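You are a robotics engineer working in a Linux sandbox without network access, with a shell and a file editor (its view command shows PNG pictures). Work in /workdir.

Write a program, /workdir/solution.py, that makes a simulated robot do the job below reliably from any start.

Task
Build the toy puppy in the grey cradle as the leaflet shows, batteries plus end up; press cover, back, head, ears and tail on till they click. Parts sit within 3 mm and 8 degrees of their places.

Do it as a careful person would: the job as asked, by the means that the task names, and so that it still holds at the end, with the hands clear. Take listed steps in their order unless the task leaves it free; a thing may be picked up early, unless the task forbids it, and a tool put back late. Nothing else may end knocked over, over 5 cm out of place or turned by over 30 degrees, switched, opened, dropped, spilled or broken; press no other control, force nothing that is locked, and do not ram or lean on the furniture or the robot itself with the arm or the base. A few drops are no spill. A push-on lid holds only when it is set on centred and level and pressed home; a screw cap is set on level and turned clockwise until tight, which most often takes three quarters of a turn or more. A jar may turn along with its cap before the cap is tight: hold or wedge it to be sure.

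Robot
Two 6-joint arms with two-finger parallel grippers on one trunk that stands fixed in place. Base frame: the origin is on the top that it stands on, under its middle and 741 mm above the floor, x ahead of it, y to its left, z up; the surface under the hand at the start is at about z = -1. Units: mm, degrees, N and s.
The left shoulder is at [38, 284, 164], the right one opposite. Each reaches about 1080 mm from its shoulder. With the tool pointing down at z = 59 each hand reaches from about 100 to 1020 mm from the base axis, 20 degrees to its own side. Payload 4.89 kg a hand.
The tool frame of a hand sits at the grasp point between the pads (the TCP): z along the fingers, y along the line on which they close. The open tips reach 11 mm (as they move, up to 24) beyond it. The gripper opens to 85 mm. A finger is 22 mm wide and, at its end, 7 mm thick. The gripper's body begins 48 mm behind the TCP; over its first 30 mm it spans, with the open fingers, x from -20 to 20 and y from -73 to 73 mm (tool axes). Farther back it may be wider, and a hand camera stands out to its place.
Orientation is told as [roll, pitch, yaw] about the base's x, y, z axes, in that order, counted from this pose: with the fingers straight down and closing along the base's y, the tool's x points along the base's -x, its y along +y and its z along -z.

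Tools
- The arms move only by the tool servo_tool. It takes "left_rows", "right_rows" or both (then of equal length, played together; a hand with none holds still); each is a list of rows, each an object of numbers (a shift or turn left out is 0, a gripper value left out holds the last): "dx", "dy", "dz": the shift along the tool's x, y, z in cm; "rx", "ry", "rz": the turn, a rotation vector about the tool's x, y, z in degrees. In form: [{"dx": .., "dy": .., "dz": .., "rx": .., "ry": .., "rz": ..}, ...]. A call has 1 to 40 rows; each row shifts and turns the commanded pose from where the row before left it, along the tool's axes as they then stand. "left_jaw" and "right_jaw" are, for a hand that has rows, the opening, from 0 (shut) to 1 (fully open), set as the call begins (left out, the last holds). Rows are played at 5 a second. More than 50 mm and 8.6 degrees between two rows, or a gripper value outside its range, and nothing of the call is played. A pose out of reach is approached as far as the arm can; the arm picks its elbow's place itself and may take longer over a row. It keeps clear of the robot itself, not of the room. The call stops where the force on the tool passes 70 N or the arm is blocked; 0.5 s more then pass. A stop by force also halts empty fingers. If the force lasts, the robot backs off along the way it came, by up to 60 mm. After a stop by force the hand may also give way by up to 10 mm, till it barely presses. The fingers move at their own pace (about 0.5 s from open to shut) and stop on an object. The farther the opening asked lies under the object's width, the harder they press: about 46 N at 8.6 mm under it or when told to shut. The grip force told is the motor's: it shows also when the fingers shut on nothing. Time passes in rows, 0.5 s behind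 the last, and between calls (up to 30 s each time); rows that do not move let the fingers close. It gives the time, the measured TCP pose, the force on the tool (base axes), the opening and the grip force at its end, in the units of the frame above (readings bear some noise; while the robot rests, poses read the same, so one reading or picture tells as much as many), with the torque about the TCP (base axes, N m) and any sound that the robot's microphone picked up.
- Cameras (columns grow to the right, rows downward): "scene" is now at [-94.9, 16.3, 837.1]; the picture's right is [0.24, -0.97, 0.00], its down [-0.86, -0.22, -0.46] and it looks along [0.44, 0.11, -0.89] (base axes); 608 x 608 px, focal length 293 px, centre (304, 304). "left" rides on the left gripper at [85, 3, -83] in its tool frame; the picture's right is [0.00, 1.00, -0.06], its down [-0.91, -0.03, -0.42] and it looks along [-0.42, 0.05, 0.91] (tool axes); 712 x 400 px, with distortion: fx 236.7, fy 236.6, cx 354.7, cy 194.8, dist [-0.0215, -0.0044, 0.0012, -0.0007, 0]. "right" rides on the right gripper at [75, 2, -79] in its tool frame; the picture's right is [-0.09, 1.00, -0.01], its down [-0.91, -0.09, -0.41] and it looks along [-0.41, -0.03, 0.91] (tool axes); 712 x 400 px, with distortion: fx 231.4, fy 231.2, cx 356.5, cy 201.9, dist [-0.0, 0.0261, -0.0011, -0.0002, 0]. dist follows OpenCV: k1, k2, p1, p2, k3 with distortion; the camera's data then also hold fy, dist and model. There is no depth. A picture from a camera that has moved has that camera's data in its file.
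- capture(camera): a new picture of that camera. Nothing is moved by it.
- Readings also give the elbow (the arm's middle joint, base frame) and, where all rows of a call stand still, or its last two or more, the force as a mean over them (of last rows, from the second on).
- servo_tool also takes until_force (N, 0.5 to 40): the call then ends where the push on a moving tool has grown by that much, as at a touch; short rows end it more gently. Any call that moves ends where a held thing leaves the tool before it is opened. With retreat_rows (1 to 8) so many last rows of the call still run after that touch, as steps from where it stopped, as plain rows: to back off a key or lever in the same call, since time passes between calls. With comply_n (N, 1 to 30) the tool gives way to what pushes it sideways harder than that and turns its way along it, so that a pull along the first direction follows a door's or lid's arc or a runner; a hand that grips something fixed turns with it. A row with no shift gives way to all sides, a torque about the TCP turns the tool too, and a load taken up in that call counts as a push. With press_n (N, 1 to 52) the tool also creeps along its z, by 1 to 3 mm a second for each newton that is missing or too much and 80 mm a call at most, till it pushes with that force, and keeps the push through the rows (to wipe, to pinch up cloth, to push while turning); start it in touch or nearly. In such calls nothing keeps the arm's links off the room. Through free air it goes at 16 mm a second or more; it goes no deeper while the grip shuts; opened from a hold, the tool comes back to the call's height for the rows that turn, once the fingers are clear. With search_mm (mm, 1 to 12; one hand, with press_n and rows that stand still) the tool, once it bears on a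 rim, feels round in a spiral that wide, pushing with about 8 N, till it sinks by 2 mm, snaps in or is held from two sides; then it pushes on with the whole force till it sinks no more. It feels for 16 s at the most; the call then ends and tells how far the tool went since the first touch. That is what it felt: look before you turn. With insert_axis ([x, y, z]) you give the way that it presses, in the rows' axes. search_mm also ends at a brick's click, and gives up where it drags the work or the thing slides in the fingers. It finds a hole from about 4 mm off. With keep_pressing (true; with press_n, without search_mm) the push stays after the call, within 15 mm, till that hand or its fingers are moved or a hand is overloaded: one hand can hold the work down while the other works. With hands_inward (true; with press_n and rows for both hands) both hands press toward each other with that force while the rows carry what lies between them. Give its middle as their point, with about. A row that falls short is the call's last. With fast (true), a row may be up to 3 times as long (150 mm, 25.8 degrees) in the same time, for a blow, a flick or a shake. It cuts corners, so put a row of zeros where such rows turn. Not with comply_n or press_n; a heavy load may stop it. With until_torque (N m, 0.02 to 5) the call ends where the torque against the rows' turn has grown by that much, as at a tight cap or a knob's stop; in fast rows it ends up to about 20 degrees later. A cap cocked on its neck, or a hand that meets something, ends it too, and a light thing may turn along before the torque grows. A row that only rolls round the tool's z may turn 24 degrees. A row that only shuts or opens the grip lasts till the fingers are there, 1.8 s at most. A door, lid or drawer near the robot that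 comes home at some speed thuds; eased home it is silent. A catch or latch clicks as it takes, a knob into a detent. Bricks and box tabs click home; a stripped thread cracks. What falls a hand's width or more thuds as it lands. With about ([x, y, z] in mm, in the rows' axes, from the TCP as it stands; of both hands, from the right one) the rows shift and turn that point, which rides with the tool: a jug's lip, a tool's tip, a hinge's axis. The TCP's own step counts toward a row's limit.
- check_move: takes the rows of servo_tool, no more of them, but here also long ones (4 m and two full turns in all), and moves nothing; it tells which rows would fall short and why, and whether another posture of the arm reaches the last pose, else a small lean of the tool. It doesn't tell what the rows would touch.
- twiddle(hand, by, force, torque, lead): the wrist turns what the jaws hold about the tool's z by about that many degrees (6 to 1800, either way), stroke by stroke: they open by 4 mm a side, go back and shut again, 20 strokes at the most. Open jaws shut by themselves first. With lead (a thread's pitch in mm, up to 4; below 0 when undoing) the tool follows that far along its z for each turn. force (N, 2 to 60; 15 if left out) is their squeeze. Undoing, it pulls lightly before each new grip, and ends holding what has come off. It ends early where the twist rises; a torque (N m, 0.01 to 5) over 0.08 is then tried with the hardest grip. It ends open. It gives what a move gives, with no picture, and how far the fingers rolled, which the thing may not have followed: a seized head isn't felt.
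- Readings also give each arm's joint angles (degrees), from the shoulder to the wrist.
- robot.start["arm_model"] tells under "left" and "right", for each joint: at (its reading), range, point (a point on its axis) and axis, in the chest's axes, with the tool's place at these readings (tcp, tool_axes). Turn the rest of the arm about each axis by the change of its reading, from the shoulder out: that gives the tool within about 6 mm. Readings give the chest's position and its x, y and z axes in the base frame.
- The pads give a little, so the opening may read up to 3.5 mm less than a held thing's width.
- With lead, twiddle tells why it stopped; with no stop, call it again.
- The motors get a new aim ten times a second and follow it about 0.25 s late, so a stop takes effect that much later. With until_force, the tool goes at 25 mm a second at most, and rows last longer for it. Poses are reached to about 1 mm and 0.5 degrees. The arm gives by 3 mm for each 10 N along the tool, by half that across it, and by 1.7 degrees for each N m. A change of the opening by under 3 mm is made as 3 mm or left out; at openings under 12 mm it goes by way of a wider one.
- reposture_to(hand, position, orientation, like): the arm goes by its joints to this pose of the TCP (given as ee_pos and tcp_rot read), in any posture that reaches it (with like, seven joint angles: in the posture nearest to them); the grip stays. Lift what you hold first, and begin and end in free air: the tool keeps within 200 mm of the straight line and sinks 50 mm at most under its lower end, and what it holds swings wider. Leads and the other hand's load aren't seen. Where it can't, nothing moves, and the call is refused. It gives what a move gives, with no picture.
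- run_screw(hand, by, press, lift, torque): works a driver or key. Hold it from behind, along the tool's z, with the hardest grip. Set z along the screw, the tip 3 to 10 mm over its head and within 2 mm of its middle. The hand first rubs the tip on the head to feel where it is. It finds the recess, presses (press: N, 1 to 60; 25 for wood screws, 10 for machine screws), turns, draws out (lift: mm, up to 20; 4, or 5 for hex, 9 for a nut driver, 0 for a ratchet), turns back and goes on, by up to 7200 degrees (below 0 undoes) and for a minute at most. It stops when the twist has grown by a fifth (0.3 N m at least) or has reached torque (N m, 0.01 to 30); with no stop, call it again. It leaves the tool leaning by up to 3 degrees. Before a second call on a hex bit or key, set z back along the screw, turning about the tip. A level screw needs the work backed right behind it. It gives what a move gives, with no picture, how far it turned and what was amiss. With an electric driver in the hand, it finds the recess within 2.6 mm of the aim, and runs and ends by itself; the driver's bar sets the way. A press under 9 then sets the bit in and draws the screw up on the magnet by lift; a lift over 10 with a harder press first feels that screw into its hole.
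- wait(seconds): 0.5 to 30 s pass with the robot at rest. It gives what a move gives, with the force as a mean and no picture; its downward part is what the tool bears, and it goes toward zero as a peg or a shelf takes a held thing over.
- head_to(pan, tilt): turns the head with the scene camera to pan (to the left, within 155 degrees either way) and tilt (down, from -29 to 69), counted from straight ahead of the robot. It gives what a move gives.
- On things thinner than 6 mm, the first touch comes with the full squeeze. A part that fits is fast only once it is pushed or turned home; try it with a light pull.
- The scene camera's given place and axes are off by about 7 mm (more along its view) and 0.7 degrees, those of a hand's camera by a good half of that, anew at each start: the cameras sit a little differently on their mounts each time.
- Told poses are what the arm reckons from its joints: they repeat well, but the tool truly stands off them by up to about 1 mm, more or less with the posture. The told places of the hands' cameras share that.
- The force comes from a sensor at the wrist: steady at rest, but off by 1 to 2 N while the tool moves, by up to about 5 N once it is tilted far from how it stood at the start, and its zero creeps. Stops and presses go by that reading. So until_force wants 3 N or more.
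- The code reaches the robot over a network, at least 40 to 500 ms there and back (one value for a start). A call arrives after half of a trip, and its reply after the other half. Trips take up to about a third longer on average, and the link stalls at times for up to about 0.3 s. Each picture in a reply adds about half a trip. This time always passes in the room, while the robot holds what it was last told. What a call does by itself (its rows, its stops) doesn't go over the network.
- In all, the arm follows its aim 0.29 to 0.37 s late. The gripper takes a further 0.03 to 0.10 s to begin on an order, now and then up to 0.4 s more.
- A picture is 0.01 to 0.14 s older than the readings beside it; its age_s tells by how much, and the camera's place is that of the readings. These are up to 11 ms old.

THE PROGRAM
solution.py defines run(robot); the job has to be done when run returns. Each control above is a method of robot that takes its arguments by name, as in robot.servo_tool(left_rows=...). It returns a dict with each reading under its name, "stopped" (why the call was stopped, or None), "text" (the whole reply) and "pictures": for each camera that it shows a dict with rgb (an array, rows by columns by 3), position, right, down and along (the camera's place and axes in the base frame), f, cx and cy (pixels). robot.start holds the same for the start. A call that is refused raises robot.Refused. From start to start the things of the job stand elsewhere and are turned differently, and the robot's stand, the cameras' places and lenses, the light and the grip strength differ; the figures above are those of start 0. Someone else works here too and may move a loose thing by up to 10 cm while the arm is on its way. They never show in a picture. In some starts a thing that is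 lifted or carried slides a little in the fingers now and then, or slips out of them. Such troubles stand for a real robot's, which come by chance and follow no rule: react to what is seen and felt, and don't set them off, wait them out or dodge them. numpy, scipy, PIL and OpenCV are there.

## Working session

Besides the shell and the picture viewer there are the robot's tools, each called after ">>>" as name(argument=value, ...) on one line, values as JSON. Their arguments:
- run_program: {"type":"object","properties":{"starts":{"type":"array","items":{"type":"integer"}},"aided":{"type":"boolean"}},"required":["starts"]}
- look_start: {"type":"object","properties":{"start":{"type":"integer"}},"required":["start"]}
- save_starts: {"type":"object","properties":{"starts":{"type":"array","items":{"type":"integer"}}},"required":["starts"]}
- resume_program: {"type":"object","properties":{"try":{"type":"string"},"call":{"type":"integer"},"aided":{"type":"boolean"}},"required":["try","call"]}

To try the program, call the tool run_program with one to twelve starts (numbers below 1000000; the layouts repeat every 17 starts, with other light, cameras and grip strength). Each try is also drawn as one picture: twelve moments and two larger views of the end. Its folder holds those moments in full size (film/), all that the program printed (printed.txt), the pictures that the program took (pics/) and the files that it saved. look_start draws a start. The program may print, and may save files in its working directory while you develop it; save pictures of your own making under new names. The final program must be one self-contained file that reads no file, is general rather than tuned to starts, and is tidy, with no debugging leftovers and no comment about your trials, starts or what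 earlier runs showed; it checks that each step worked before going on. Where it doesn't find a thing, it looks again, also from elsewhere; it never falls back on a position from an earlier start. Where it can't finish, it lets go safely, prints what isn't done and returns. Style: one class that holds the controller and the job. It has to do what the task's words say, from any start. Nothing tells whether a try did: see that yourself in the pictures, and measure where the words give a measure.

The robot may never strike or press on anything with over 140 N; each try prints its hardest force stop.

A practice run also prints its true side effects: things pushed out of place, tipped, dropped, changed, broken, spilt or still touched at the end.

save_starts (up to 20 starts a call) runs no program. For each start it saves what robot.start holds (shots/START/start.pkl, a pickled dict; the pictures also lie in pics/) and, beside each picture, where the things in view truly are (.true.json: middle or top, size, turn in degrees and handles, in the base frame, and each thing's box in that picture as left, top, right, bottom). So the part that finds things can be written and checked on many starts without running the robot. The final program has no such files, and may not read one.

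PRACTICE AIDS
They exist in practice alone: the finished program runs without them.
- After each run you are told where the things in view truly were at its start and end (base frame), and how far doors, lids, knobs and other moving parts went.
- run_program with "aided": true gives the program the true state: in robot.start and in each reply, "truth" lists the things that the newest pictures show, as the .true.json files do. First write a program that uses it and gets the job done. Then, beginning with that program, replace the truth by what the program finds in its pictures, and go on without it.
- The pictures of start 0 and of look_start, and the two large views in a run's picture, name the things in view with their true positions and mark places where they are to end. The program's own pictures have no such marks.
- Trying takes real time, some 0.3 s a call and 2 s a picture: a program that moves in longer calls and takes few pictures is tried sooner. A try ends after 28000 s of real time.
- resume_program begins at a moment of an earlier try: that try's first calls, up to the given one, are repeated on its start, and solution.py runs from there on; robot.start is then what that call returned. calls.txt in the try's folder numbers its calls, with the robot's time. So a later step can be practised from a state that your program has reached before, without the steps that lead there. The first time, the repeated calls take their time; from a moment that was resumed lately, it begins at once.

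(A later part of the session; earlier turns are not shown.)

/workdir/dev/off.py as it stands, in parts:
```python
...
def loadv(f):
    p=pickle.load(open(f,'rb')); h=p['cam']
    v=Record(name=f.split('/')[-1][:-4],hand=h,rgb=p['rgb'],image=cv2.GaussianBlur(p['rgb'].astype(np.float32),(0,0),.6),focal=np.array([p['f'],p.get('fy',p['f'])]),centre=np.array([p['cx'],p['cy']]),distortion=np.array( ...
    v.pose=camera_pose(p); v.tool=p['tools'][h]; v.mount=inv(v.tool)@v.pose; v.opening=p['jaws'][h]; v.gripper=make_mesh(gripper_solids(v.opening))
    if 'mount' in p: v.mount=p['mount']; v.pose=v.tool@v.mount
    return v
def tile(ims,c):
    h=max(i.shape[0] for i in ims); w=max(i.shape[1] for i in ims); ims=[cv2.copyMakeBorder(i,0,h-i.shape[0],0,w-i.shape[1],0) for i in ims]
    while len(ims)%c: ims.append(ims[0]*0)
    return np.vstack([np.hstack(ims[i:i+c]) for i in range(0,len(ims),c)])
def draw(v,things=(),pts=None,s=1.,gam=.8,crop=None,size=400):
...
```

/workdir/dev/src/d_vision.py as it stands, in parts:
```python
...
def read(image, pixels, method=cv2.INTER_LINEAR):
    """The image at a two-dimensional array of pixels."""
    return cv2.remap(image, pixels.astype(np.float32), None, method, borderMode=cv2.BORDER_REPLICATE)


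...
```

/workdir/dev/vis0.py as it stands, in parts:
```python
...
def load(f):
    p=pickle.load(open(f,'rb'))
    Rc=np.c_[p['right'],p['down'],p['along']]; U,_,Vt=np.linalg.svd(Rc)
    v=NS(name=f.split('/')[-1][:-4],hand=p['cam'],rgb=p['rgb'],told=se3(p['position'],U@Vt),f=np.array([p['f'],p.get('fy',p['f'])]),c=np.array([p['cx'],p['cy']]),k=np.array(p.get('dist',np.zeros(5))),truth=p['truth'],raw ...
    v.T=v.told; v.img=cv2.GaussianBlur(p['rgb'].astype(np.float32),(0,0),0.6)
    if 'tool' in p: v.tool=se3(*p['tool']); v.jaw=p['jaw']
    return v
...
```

```bash
cd /workdir && cat dev/src/e_furniture.py dev/src/m_robot.py; cat dev/dbg.py dev/x2.py dev/off.py dev/mk.sh
```

```text
# ------------------------------------------------------------------ cradle, trays, leaflet

CELL = 3.0
TABLE = np.stack(np.meshgrid(np.arange(0, 660, CELL), np.arange(-720, 720, CELL), [0.0], indexing='ij'),
                 -1)[:, :, 0]


def edge_map(views, height):
    """Edges seen on a level above the table, as doubled directions on the cells of TABLE."""
    total, cover = 0, 0.3
    for view in views:
        points = carry(inv(view.pose) @ shift(z=height), TABLE)
        pixels = project(view, points)
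        shown = in_frame(view, points, pixels)
        shown[shown] = unhidden(view, points[shown], ())
        shown = cv2.erode(shown.astype(np.float32), np.ones((5, 5)))[..., None]
        gx, gy = np.gradient(cv2.GaussianBlur(np.log(read(view.image, pixels) + 12), (0, 0), 0.8), axis=(0, 1))
        doubled = np.stack([(gx * gx - gy * gy).mean(2), (2 * gx * gy).mean(2)], -1)
        total = total + shown * doubled / (norm(doubled, axis=2, keepdims=True) + 0.03 ** 2)
        cover = cover + shown
    return cv2.GaussianBlur((total / cover).astype(np.float32), (0, 0), 1)


def outline_votes(edges, corners, yaw):
    """How well a chain of lines, turned by yaw, lies on the edges when put at each cell."""
    corners = carry(turn(z=yaw), corners)[:, :2] / CELL
    half = int(abs(corners).max()) + 2
    kernel = np.zeros((2 * half + 1, 2 * half + 1, 2), np.float32)
    for a, b in zip(corners, corners[1:]):
        dx, dy = unit(b - a)
        cells = np.linspace(a, b, int(2 * norm(b - a))).round().astype(int) + half
        np.add.at(kernel, tuple(cells.T), (dy * dy - dx * dx, -2 * dx * dy))
    kernel /= norm(kernel, axis=2).sum()
    return sum(cv2.filter2D(edges[..., i], -1, kernel[..., i], borderType=cv2.BORDER_CONSTANT) for i in (0, 1))


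def frame_of(a, b):
    corners = rectangle(-a, a, -b, b, 0)
    return corners + corners[:1]


def best_cell(votes, allowed=True):
    cell = np.unravel_index(np.argmax(np.where(allowed, votes, -9)), votes.shape)
    return votes[cell], TABLE[cell]


def find_cradle(views):
    """The cradle's pose (x toward the robot's left), its scale and how well it matches."""
    guesses = []
    for height in (-5, 5, 15):
        plate, rail = edge_map(views, height), edge_map(views, height + RAIL)
        for yaw, scale in itertools.product(range(60, 121, 4), (0.94, 1.0, 1.06)):
            vote, place = best_cell(outline_votes(plate, frame_of(104 * scale, 56 * scale), yaw)
                                    + 0.6 * outline_votes(rail, frame_of(95 * scale, 15.5 * scale), yaw),
                                    abs(TABLE[..., 1]) < 330)
            guesses.append((vote, shift(*place[:2], height) @ turn(z=yaw), scale))
    mesh, fits = make_mesh(SOLIDS['cradle']), []
    for _, pose, scale in sorted(guesses, key=lambda guess: -guess[0])[:4]:
        fit = fit_edges([(view, mesh, ()) for view in views],
                        lambda x: [inv(view.pose) @ nudged(pose, x) @ stretch(scale + x[6] / 100) for view in views],
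                        [10, 10, 10, 0, 0, 4, 3], (6, 5, 4, 3, 3))
        fits.append((nudged(pose, fit.x), scale + fit.x[6] / 100, fit.match))
    return max(fits, key=lambda fit: fit[2])


def stretch(x, y=None, z=None):
    return np.diag([x, y or x, z or x, 1.0])


def find_trays(views, cradle):
    """The two trays beside the cradle, each with its pose and half sizes."""
    rim = cradle[2, 3] + 6
    edges, trays = edge_map(views, rim), []
    votes = {(yaw, half): outline_votes(edges, frame_of(half, half), yaw)
             for yaw in range(0, 90, 3) for half in range(116, 146, 5)}
    for side in (1, -1):
        allowed = norm((TABLE - carry(cradle, (300 * side, 0, 0)))[..., :2], axis=2) < 190
        (_, place), (yaw, half) = max(((best_cell(vote, allowed), key) for key, vote in votes.items()),
                                      key=lambda guess: guess[0][0])
        pose, sides = shift(*place[:2], rim) @ turn(z=yaw), []
        for quarter in range(4):
            reaches = np.arange(half - 16, half + 17)
            across = np.stack(np.meshgrid(reaches, np.linspace(-100, 100, 40), [0.0]), -1)[:, :, 0]
            rises = 0
            for view in views:
                points = carry(inv(view.pose) @ pose @ turn(z=90 * quarter), across)
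                pixels = project(view, points)
                blue = np.log(read(view.image, pixels)[..., 2] + 12)
                rises = rises + np.median(np.gradient(blue, axis=1) * in_frame(view, points, pixels), 0)
            sides.append(reaches[np.argmax(rises)])
        trays.append(Record(pose=pose @ shift((sides[0] - sides[2]) / 2, (sides[1] - sides[3]) / 2),
                            half=np.array([sides[0] + sides[2], sides[1] + sides[3]]) / 2))
    return trays


def find_leaflet(views, cradle):
    """Points on the leaflet, which leans back from a long straight foot behind the cradle."""
    edges = edge_map(views, cradle[2, 3])
    beyond = TABLE - cradle[:3, 3]
    allowed = (beyond[..., 0] > 130) & (beyond[..., 0] < 290) & (abs(beyond[..., 1]) < 120)
    (_, place), yaw = max(((best_cell(outline_votes(edges, [(0, -200, 0), (0, 200, 0)], yaw), allowed), yaw)
                           for yaw in range(-20, 21, 2)), key=lambda guess: guess[0][0])
    sheet = [(0.6 * z, y, z) for y in range(-250, 251, 20) for z in range(0, 290, 20)]
    return carry(shift(*place[:2], cradle[2, 3]) @ turn(z=yaw), sheet)


# ------------------------------------------------------------------ the controller and job

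def rest_pose(hand):
    return shift(400, 560 * HANDS[hand], 360) @ DOWN


def stow_poses(hand):
    """The way to a posture that turns an arm's shoulder away from the table."""
    side = HANDS[hand]
    return [shift(x, y * side, z) @ turn(z=yaw * side) @ DOWN for x, y, z, yaw in (
        (300, 300, 600, -20), (130, 220, 620, -45), (20, 220, 620, -70), (-80, 270, 620, -90))]


def viewpoint(point, distance, azimuth, elevation, low=10):
    """The tool pose whose camera has the point that many degrees off its axis, away from the fingers."""
    eye = shift(*point) @ turn(z=azimuth) @ turn(y=elevation) @ shift(-distance)
    return shift(*eye[:3, 3]) @ turn(z=azimuth) @ turn(y=elevation - 65 - low) @ DOWN @ shift(-80, 0, 81)


def other(hand):
    return 'left' if hand == 'right' else 'right'


class PuppyBuilder:
    """Drives both arms and builds the puppy. A step that cannot be done raises RuntimeError."""

    def __init__(self, robot):
        self.robot = robot
        self.readings = robot.start
        self.aim = {hand: self.tool(hand) for hand in HANDS}
        self.told_mount = {hand: inv(self.tool(hand)) @ camera_pose(robot.start['pictures'][hand])
                           for hand in HANDS}
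        self.mount = dict(self.told_mount)
        self.focal = {hand: robot.start['pictures'][hand]['f'] for hand in HANDS}
        self.stowed = None
        self.held = None
        self.cradle = None
        self.scale = 1.0
        self.meshes = {}
        self.table = 0.0
        self.trays = []
        self.furniture = np.zeros((0, 3))
        self.loose = []
        self.built = []

    # ---- moving

    def tool(self, hand):
        roll, pitch, yaw = self.readings[hand + '_tcp_rot']
        return shift(*self.readings[hand + '_ee_pos']) @ turn(z=yaw) @ turn(y=pitch) @ turn(x=roll) @ DOWN

    def opening(self, hand):
        return float(np.clip(self.readings[hand + '_grip_width'], 0, 85))

    def force(self, hand):
        return np.array(self.readings.get(hand + '_mean force', self.readings[hand + '_contact_force']))

    def play(self, hand, poses, opening=None, **options):
        """Moves a hand through the poses; tells whether it got to the last one unstopped."""
        if opening is not None:
            options[hand + '_jaw'] = float(np.clip(opening / 85, 0, 1))
        start = self.aim[hand]
        rows = rows_along(start, poses)
        for first in range(0, len(rows), 40):
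            self.readings = self.robot.servo_tool(**{hand + '_rows': rows[first:first + 40]}, **options)
            if self.readings['stopped']:
                break
        tool, stopped = self.tool(hand), self.readings['stopped']
        arrived = not stopped and norm((tool - poses[-1])[:3, 3]) < 2.5 + 0.35 * norm(self.force(hand))
        if stopped and "row's line" in stopped:
            way = unit((poses[-1] - start)[:3, 3])
            self.aim[hand] = shift(*way * (way @ (tool - poses[-1])[:3, 3])) @ poses[-1]
        elif arrived and 'press_n' not in options and norm(self.force(hand)) > 5:
            self.aim[hand] = poses[-1]
        else:
            self.aim[hand] = tool
        return arrived

    def move(self, hand, goal, stride=20, opening=None, **options):
        """Moves a hand straight to a pose."""
        return self.play(hand, leg_of_path(hand, self.aim[hand], goal, stride), opening, **options)

    def things(self, without=None):
        return [thing for thing in [self.cradle, *self.built, *self.loose] if thing and thing is not without]

    def obstacles(self, without=None):
        return np.vstack([self.furniture] + [carry(thing.pose, thing.mesh.cloud) for thing in self.things(without)])

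    def room(self, tool, boxes, obstacles):
        """How far boxes round the hand are from the table and the obstacles."""
        near = obstacles[norm(obstacles - carry(tool, (0, 0, -70)), axis=1) < 230]
        return min(box_gap(tool, boxes, near), box_bottom(tool, boxes) - self.table - 4)

    def own_boxes(self, hand):
        """Boxes round a hand, however far it is opened, or round the hand and what it holds."""
        if not self.held or self.held.hand != hand:
            return hand_boxes(85, 0)
        middles, halves = hand_boxes(self.opening(hand), self.opening(hand))
        corners = carry(self.held.pose, self.held.part.mesh.corners)
        return (np.vstack([middles, (corners.min(0) + corners.max(0)) / 2]),
                np.vstack([halves, np.ptp(corners, axis=0) / 2]))

    def arm_gap(self, hand, tool, beside=None):
        """How far an arm is from touching the robot while the other hand is at the pose beside."""
        arm = posture(hand, tool)
        if not arm:
            return -np.inf
        neighbour = posture(other(hand), self.aim[other(hand)] if beside is None else beside)
        return min(arm.gap, sphere_gap(arm.body, neighbour.body) if neighbour else np.inf)

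    def route(self, hand, goal):
        """A free path to a pose: straight if possible, else up, across and down."""
        start, boxes, obstacles = self.aim[hand], self.own_boxes(hand), self.obstacles()[::2]
        highest = max(start[2, 3], goal[2, 3])
        for level, lean in itertools.product([-np.inf, *(highest + np.arange(0, 260, 25))], (1, 0)):
            over = [shift(*pose[:2, 3], max(level, pose[2, 3])) @ turn(*(lean - 1) * lean_and_yaw(pose)[0])
                    @ attitude(pose) for pose in (start, goal)]
            across = leg_of_path(hand, *over, 40)
            if any(self.room(pose, boxes, obstacles) < 18 for pose in leg_of_path(hand, *over, 20) + over[:1]):
                continue
            path = leg_of_path(hand, start, over[0], 40) + over[:1] + across
            path += over[1:] + leg_of_path(hand, over[1], goal, 30)
            if all(self.arm_gap(hand, pose) > 0 for pose in path[2:]):
                return path
        return None

    def travel(self, hand, goal, opening=None):
        """Takes a hand through free air to a pose; tells whether it arrived."""
        path = self.route(hand, goal)
        return path is not None and self.play(hand, path, opening)

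    def make_way(self, hand, stow=False):
        """Makes a hand ready for work and takes the other one out of its way."""
        idle = other(hand)
        if self.stowed and not (self.stowed == idle and stow):
            self.travel(other(self.stowed), rest_pose(other(self.stowed)))
            for pose in stow_poses(self.stowed)[::-1] + [rest_pose(self.stowed)]:
                self.move(self.stowed, pose, 30)
            self.stowed = None
        if not self.stowed:
            if norm((self.aim[idle] - rest_pose(idle))[:3, 3]) > 20:
                self.travel(idle, rest_pose(idle))
            if stow:
                self.travel(hand, rest_pose(hand))
                for pose in stow_poses(idle):
                    self.move(idle, pose, 30)
                self.stowed = idle

    # ---- looking

    def look(self, hand):
        """A new picture from a hand's camera, with all that is needed to measure in it."""
        picture = self.robot.capture(camera=hand)['pictures'][hand]
        tool = camera_pose(picture) @ inv(self.told_mount[hand])
        return Record(hand=hand, tool=tool, mount=self.mount[hand], pose=tool @ self.mount[hand],
                      image=cv2.GaussianBlur(picture['rgb'].astype(np.float32), (0, 0), 0.6),
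                      focal=np.array([picture['f'], picture.get('fy', picture['f'])]),
                      centre=np.array([picture['cx'], picture['cy']]),
                      distortion=np.array(picture.get('dist', np.zeros(5))),
                      opening=self.opening(hand), gripper=make_mesh(gripper_solids(self.opening(hand))))

    def look_at(self, hand, point, distance, azimuth, elevation):
        """A picture of a point from about that side, or None if the hand cannot get there."""
        obstacles = self.obstacles()
        for farther, round_by in itertools.product((0, 40, 90), (0, 20, -20, 40, -40, 60, -60)):
            pose = viewpoint(point, distance + farther, azimuth + round_by, elevation)
            if (self.arm_gap(hand, pose) > 15 and self.room(pose, self.own_boxes(hand), obstacles) > 20
                    and self.travel(hand, pose, None if self.held else 76)):
                return self.look(hand)
        return None

    def remount(self, views):
        for view in views:
            view.mount = self.mount[view.hand]
            view.pose = view.tool @ view.mount

    def overview(self, ahead, aside):
        """Pictures of the whole table from both hands."""
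        for hand in sorted(HANDS, key=lambda hand: -HANDS[hand] * self.aim[hand][1, 3]):
            self.move(hand, shift(z=max(0, 350 - self.aim[hand][2, 3])) @ self.aim[hand], 40, 76)
            self.move(hand, viewpoint((ahead, aside * HANDS[hand], 0), 440, 0, 80, 5), 40)
        return [self.look(hand) for hand in HANDS]

    def find_furniture(self):
        """Finds cradle, trays and leaflet, and calibrates the cameras on the way."""
        for ahead, aside in ((320, 250), (280, 200), (370, 290)):
            wide = self.overview(ahead, aside)
            self.mount = {view.hand: mount_by_fingers(view) for view in wide}
            self.remount(wide)
            pose, scale, _ = find_cradle(wide)
            self.furniture = find_leaflet(wide, pose)
            views = list(wide)
            for hand, side in HANDS.items():
                self.make_way(hand)
                views += [self.look_at(hand, carry(pose, (0, 0, 30)), distance, azimuth * side, elevation)
                          for distance, azimuth, elevation in ((215, -85, 60), (215, 0, 50), (210, 0, 90), (210, 85, 75))]
            if self.calibrate([view for view in views if view], pose, scale):
                self.table = self.cradle.pose[2, 3] - 6 * self.scale
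                self.trays = find_trays(wide, self.cradle.pose)
                rims = [carry(tray.pose, np.linspace(a, b, 60)) for tray in self.trays for inset in (1, 6)
                        for a, b in zip(frame_of(*tray.half - inset), frame_of(*tray.half - inset)[1:])]
                self.furniture = np.vstack([find_leaflet(wide, self.cradle.pose), *rims])
                return
        raise RuntimeError('the cradle was not found')

    def calibrate(self, views, pose, scale):
        """Fits the cameras' mounts, the cradle's pose and the toy's size to the pictures together."""
        cradle = make_mesh(SOLIDS['cradle'])
        items = [(view, cradle, ()) for view in views]
        items += [(view, make_mesh(finger_solids(view.opening)), None) for view in views[:2]]
        first = {'left': 7, 'right': 13}

        def seen(x):
            mounts = {hand: inv(nudged(self.mount[hand], x[i:i + 6])) for hand, i in first.items()}
            whole = nudged(pose, x) @ stretch(scale + x[6] / 100)
            return [mounts[view.hand] @ shift(*slack) @ (inv(view.tool) @ whole if mesh is cradle else np.eye(4))
                    for (view, mesh, _), slack in zip(items, x[19:].reshape(-1, 3))]

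        spread = [8, 8, 8, 0.05, 0.05, 3, 4] + [2, 2, 2, 0.5, 0.5, 0.5] * 2 + [0.15] * 3 * len(views) + [0.3] * 6
        fit = fit_edges(items, seen, spread, (14, 10, 7, 5, 3, 2, 2))
        if fit.match < 0.35:
            return False
        self.mount = {hand: nudged(self.mount[hand], fit.x[i:i + 6]) for hand, i in first.items()}
        self.remount(views)
        self.scale = scale + fit.x[6] / 100
        self.meshes = {kind: make_mesh(solids, self.scale) for kind, solids in SOLIDS.items()}
        self.cradle = Record(kind='cradle', mesh=self.meshes['cradle'], pose=nudged(pose, fit.x))
        return True

    def look_round(self, point, zoom=1.2):
        """Pictures of the neighbourhood of a point from above and from three sides."""
        hand = 'left' if point[1] > self.cradle.pose[1, 3] / 2 else 'right'
        self.make_way(hand)
        distance = np.clip(zoom * self.focal[hand], 210 * zoom, 300 * zoom)
        views = [self.look_at(hand, point, distance, azimuth * HANDS[hand], elevation)
                 for azimuth, elevation in ((110, 62), (0, 90), (-10, 62), (-120, 62))]
        return [view for view in views if view]



import pickle, time, os, glob
np.set_printoptions(precision=2, suppress=True, linewidth=200)
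LOG = open('log.txt', 'w')
def log(*a):
    print(*a, file=LOG, flush=True)
def pp(T):
    return '%s %s' % (T[:3, 3].round(1), rotation_vector(T).round(1))
def pt(T):
    l, y = lean_and_yaw(T); return '%s lean %s yaw %.1f' % (T[:3, 3].round(1), l[:2].round(1), y)
class Spy:
    def __init__(s, r): s.r = r; s.start = r.start; s.Refused = r.Refused; s.last = None; s.n = 0
    def __getattr__(s, k):
        def f(**kw):
            s.n += 1; s.last = getattr(s.r, k)(**kw); return s.last
        return f
_fit = fit_edges
class Dbg(PuppyBuilder):
    shots = 0
    def look(s, hand):
        v = PuppyBuilder.look(s, hand); r = s.robot.last; v.name = 's%03d' % s.shots; v.truth = r.get('truth'); s.shots += 1
        p = dict(r['pictures'][hand], truth=r.get('truth'), cam=hand, tools={hand: v.tool, other(hand): s.tool(other(hand))}, jaws={hand: v.opening}, mount=v.mount,
                 things=[(t.kind, t.pose) for t in s.things()], scale=s.scale, held=s.held and (s.held.hand, s.held.part.kind, s.held.pose), table=s.table, trays=s.trays)
        pickle.dump(p, open(v.name + '.pkl', 'wb')); log('   look', v.name, hand, '#%d' % s.robot.n)
        return v
    def play(s, hand, poses, opening=None, **o):
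        ok = PuppyBuilder.play(s, hand, poses, opening, **o); r = s.readings
        ex = {k: v for k, v in r.items() if not k.startswith(('left_', 'right_', 'chest', 'head', 'stopped')) and k not in ('text', 'time', 'truth', 'pictures')}
        log('   #%d t%.0f' % (s.robot.n, r['time']), hand[0], len(poses), pt(poses[-1]), 'err', (s.tool(hand) - poses[-1])[:3, 3].round(1), 'F', s.force(hand), 'w', r[hand + '_grip_width'], o or '', '' if ok else 'NOT', (r['stopped'] or '')[:90], ex or '')
        return ok
    def calibrate(s, views, pose, scale):
        global fit_edges
        def f(*a):
            r = _fit(*a); log('calib', len(views), r.match, r.x[:19], 'slack', r.x[19:].reshape(-1, 3)[:-2].std(), r.x[-6:], 'doubt', r.doubt[:19]); return r
        fit_edges = f; ok = PuppyBuilder.calibrate(s, views, pose, scale); fit_edges = _fit
        log('scale', s.scale * 170, ok and pp(s.cradle.pose), s.focal)
        return ok
def run(robot):
    b=Dbg(Spy(robot)); b.find_furniture()
    for t in b.trays: log('tray',len(b.look_round(t.pose[:3,3]+[0,0,15])))
    pickle.dump({k:v for k,v in b.__dict__.items() if k in('mount','scale','table','trays','cradle','furniture')},open('state.pk','wb'))
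import sys,glob,pickle,time,os
os.environ.setdefault('OMP_NUM_THREADS','1')
exec(compile(''.join(open(f).read() for f in sorted(glob.glob('/workdir/dev/src/[a-z]_*.py'))),'src','exec'))
np.set_printoptions(precision=2,suppress=True,linewidth=200)
def loadv(f):
    p=pickle.load(open(f,'rb')); h=p['cam']
    v=Record(name=f.split('/')[-1][:-4],hand=h,rgb=p['rgb'],image=cv2.GaussianBlur(p['rgb'].astype(np.float32),(0,0),.6),focal=np.array([p['f'],p.get('fy',p['f'])]),centre=np.array([p['cx'],p['cy']]),distortion=np.array(p.get('dist',np.zeros(5))),truth=p.get('truth'),raw=p)
    v.pose=camera_pose(p); v.tool=p['tools'][h]; v.mount=inv(v.tool)@v.pose; v.opening=p['jaws'][h]; v.gripper=make_mesh(gripper_solids(v.opening))
    if 'mount' in p: v.mount=p['mount']; v.pose=v.tool@v.mount
    return v
def tile(ims,c):
    h=max(i.shape[0] for i in ims); w=max(i.shape[1] for i in ims); ims=[cv2.copyMakeBorder(i,0,h-i.shape[0],0,w-i.shape[1],0) for i in ims]
    while len(ims)%c: ims.append(ims[0]*0)
    return np.vstack([np.hstack(ims[i:i+c]) for i in range(0,len(ims),c)])
def draw(v,things=(),pts=None,s=1.,gam=.8,crop=None,size=400):
    H,W=v.rgb.shape[:2]; c=np.array([W,H])/2; sz=np.array([int(W*s),int(H*s)]); k=-s
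    if crop is not None:
        P=carry(inv(v.pose),crop[0]); c=project(v,P); k=-size/2/(crop[1]*v.focal[0]/P[2]); sz=np.array([size,size])
    im=cv2.warpAffine((255*(v.rgb[...,::-1]/255.)**gam).astype(np.uint8),np.c_[np.eye(2)*k,sz/2-k*c],tuple(map(int,sz)),flags=cv2.INTER_CUBIC)
    def dots(U,col):
        for p in (U-c)*k+sz/2: cv2.circle(im,(int(p[0]*16),int(p[1]*16)),9,col,-1,cv2.LINE_AA,4)
    for i,t in enumerate(things): dots(outline(v,t.mesh,inv(v.pose)@t.pose,[o for o in things if o is not t],2.).pixels,[(0,0,255),(0,255,0),(255,0,255),(255,255,0)][i%4])
    if pts is not None: dots(project(v,carry(inv(v.pose),pts)),(0,255,255))
    cv2.putText(im,v.name,(3,12),0,.4,(0,255,255),1); return im
#!/bin/bash
cd /workdir; cat dev/src/[a-y]_*.py dev/dbg.py $1 > solution.py; python3 -m py_compile solution.py; python3 -m pyflakes solution.py 2>/dev/null | head
```

```bash
cd /workdir && cat > /tmp/v.py <<'E'
exec(open('dev/off.py').read())
d=sys.argv[1]
st=pickle.load(open(d+'/state.pk','rb'))
vs=[loadv(f) for f in sorted(glob.glob(d+'/s*.pkl'))]
ims=[draw(v,pts=st['furniture'],s=.75) for v in vs[:2]+vs[-8:]]
cv2.imwrite('/tmp/o.png',tile(ims,2))
for t in vs[-1].truth: print(t)
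E
python3 /tmp/v.py runs/011_start16 | cut -c1-220
```

```text
{'name': 'belly shell', 'centre': [226.0, 416.0, 24.0], 'size': [181.0, 62.0, 44.0], 'yaw': -79.0, 'tilt': 0, 'foot_top_z': [2.0, 46.0]}
{'name': 'tested gearbox', 'centre': [313.0, 373.0, 44.0], 'size': [43.0, 116.0, 84.0], 'yaw': 12.0, 'tilt': 0, 'foot_top_z': [2.0, 86.0]}
{'name': 'green battery', 'centre': [322.0, -103.0, 29.0], 'size': [15.0, 15.0, 54.0], 'yaw': 66.0, 'tilt': 0, 'foot_top_z': [2.0, 56.0]}
{'name': 'green battery', 'centre': [352.0, -120.0, 29.0], 'size': [15.0, 15.0, 54.0], 'yaw': -57.0, 'tilt': 0, 'foot_top_z': [2.0, 56.0]}
{'name': 'left leg', 'centre': [174.0, -86.0, 43.0], 'size': [39.0, 25.0, 82.0], 'yaw': 45.0, 'tilt': 0, 'foot_top_z': [2.0, 84.0]}
{'name': 'left leg', 'centre': [259.0, -83.0, 43.0], 'size': [39.0, 25.0, 82.0], 'yaw': 84.0, 'tilt': 0, 'foot_top_z': [2.0, 84.0]}
{'name': 'right leg', 'centre': [162.0, -185.0, 43.0], 'size': [39.0, 25.0, 82.0], 'yaw': 175.0, 'tilt': 0, 'foot_top_z': [2.0, 84.0]}
{'name': 'right leg', 'centre': [225.0, -177.0, 43.0], 'size': [39.0, 25.0, 82.0], 'yaw': -129.0, 'tilt': 0, 'foot_top_z': [2.0, 84.0]}
{'name': 'red collar', 'centre': [345.0, -271.0, 7.0], 'size': [36.0, 35.0, 11.0], 'yaw': 76.0, 'tilt': 0, 'foot_top_z': [2.0, 13.0]}
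{'name': 'battery cover', 'centre': [355.0, -192.0, 13.0], 'size': [25.0, 43.0, 21.0], 'yaw': -136.0, 'tilt': 0, 'foot_top_z': [2.0, 23.0]}
{'name': 'back shell', 'centre': [371.0, 480.0, 47.0], 'size': [181.0, 62.0, 90.0], 'yaw': 106.0, 'tilt': 0, 'foot_top_z': [2.0, 92.0]}
{'name': 'puppy head', 'centre': [287.0, 507.0, 30.0], 'size': [83.0, 58.0, 56.0], 'yaw': 115.0, 'tilt': 0, 'foot_top_z': [2.0, 57.0]}
{'name': 'brown ear', 'centre': [157.0, -263.0, 18.0], 'size': [14.0, 22.0, 32.0], 'yaw': -12.0, 'tilt': 0, 'foot_top_z': [2.0, 34.0]}
{'name': 'brown ear', 'centre': [207.0, -223.0, 18.0], 'size': [14.0, 22.0, 32.0], 'yaw': -80.0, 'tilt': 0, 'foot_top_z': [2.0, 34.0]}
{'name': 'puppy tail', 'centre': [271.0, -232.0, 27.0], 'size': [27.0, 20.0, 50.0], 'yaw': 58.0, 'tilt': 0, 'foot_top_z': [2.0, 52.0]}
{'name': 'limb tray', 'centre': [251.0, -185.0, 4.0], 'size': [252.0, 261.0, 13.0], 'yaw': -89.0, 'tilt': 0, 'foot_top_z': [-2.0, 11.0]}
```

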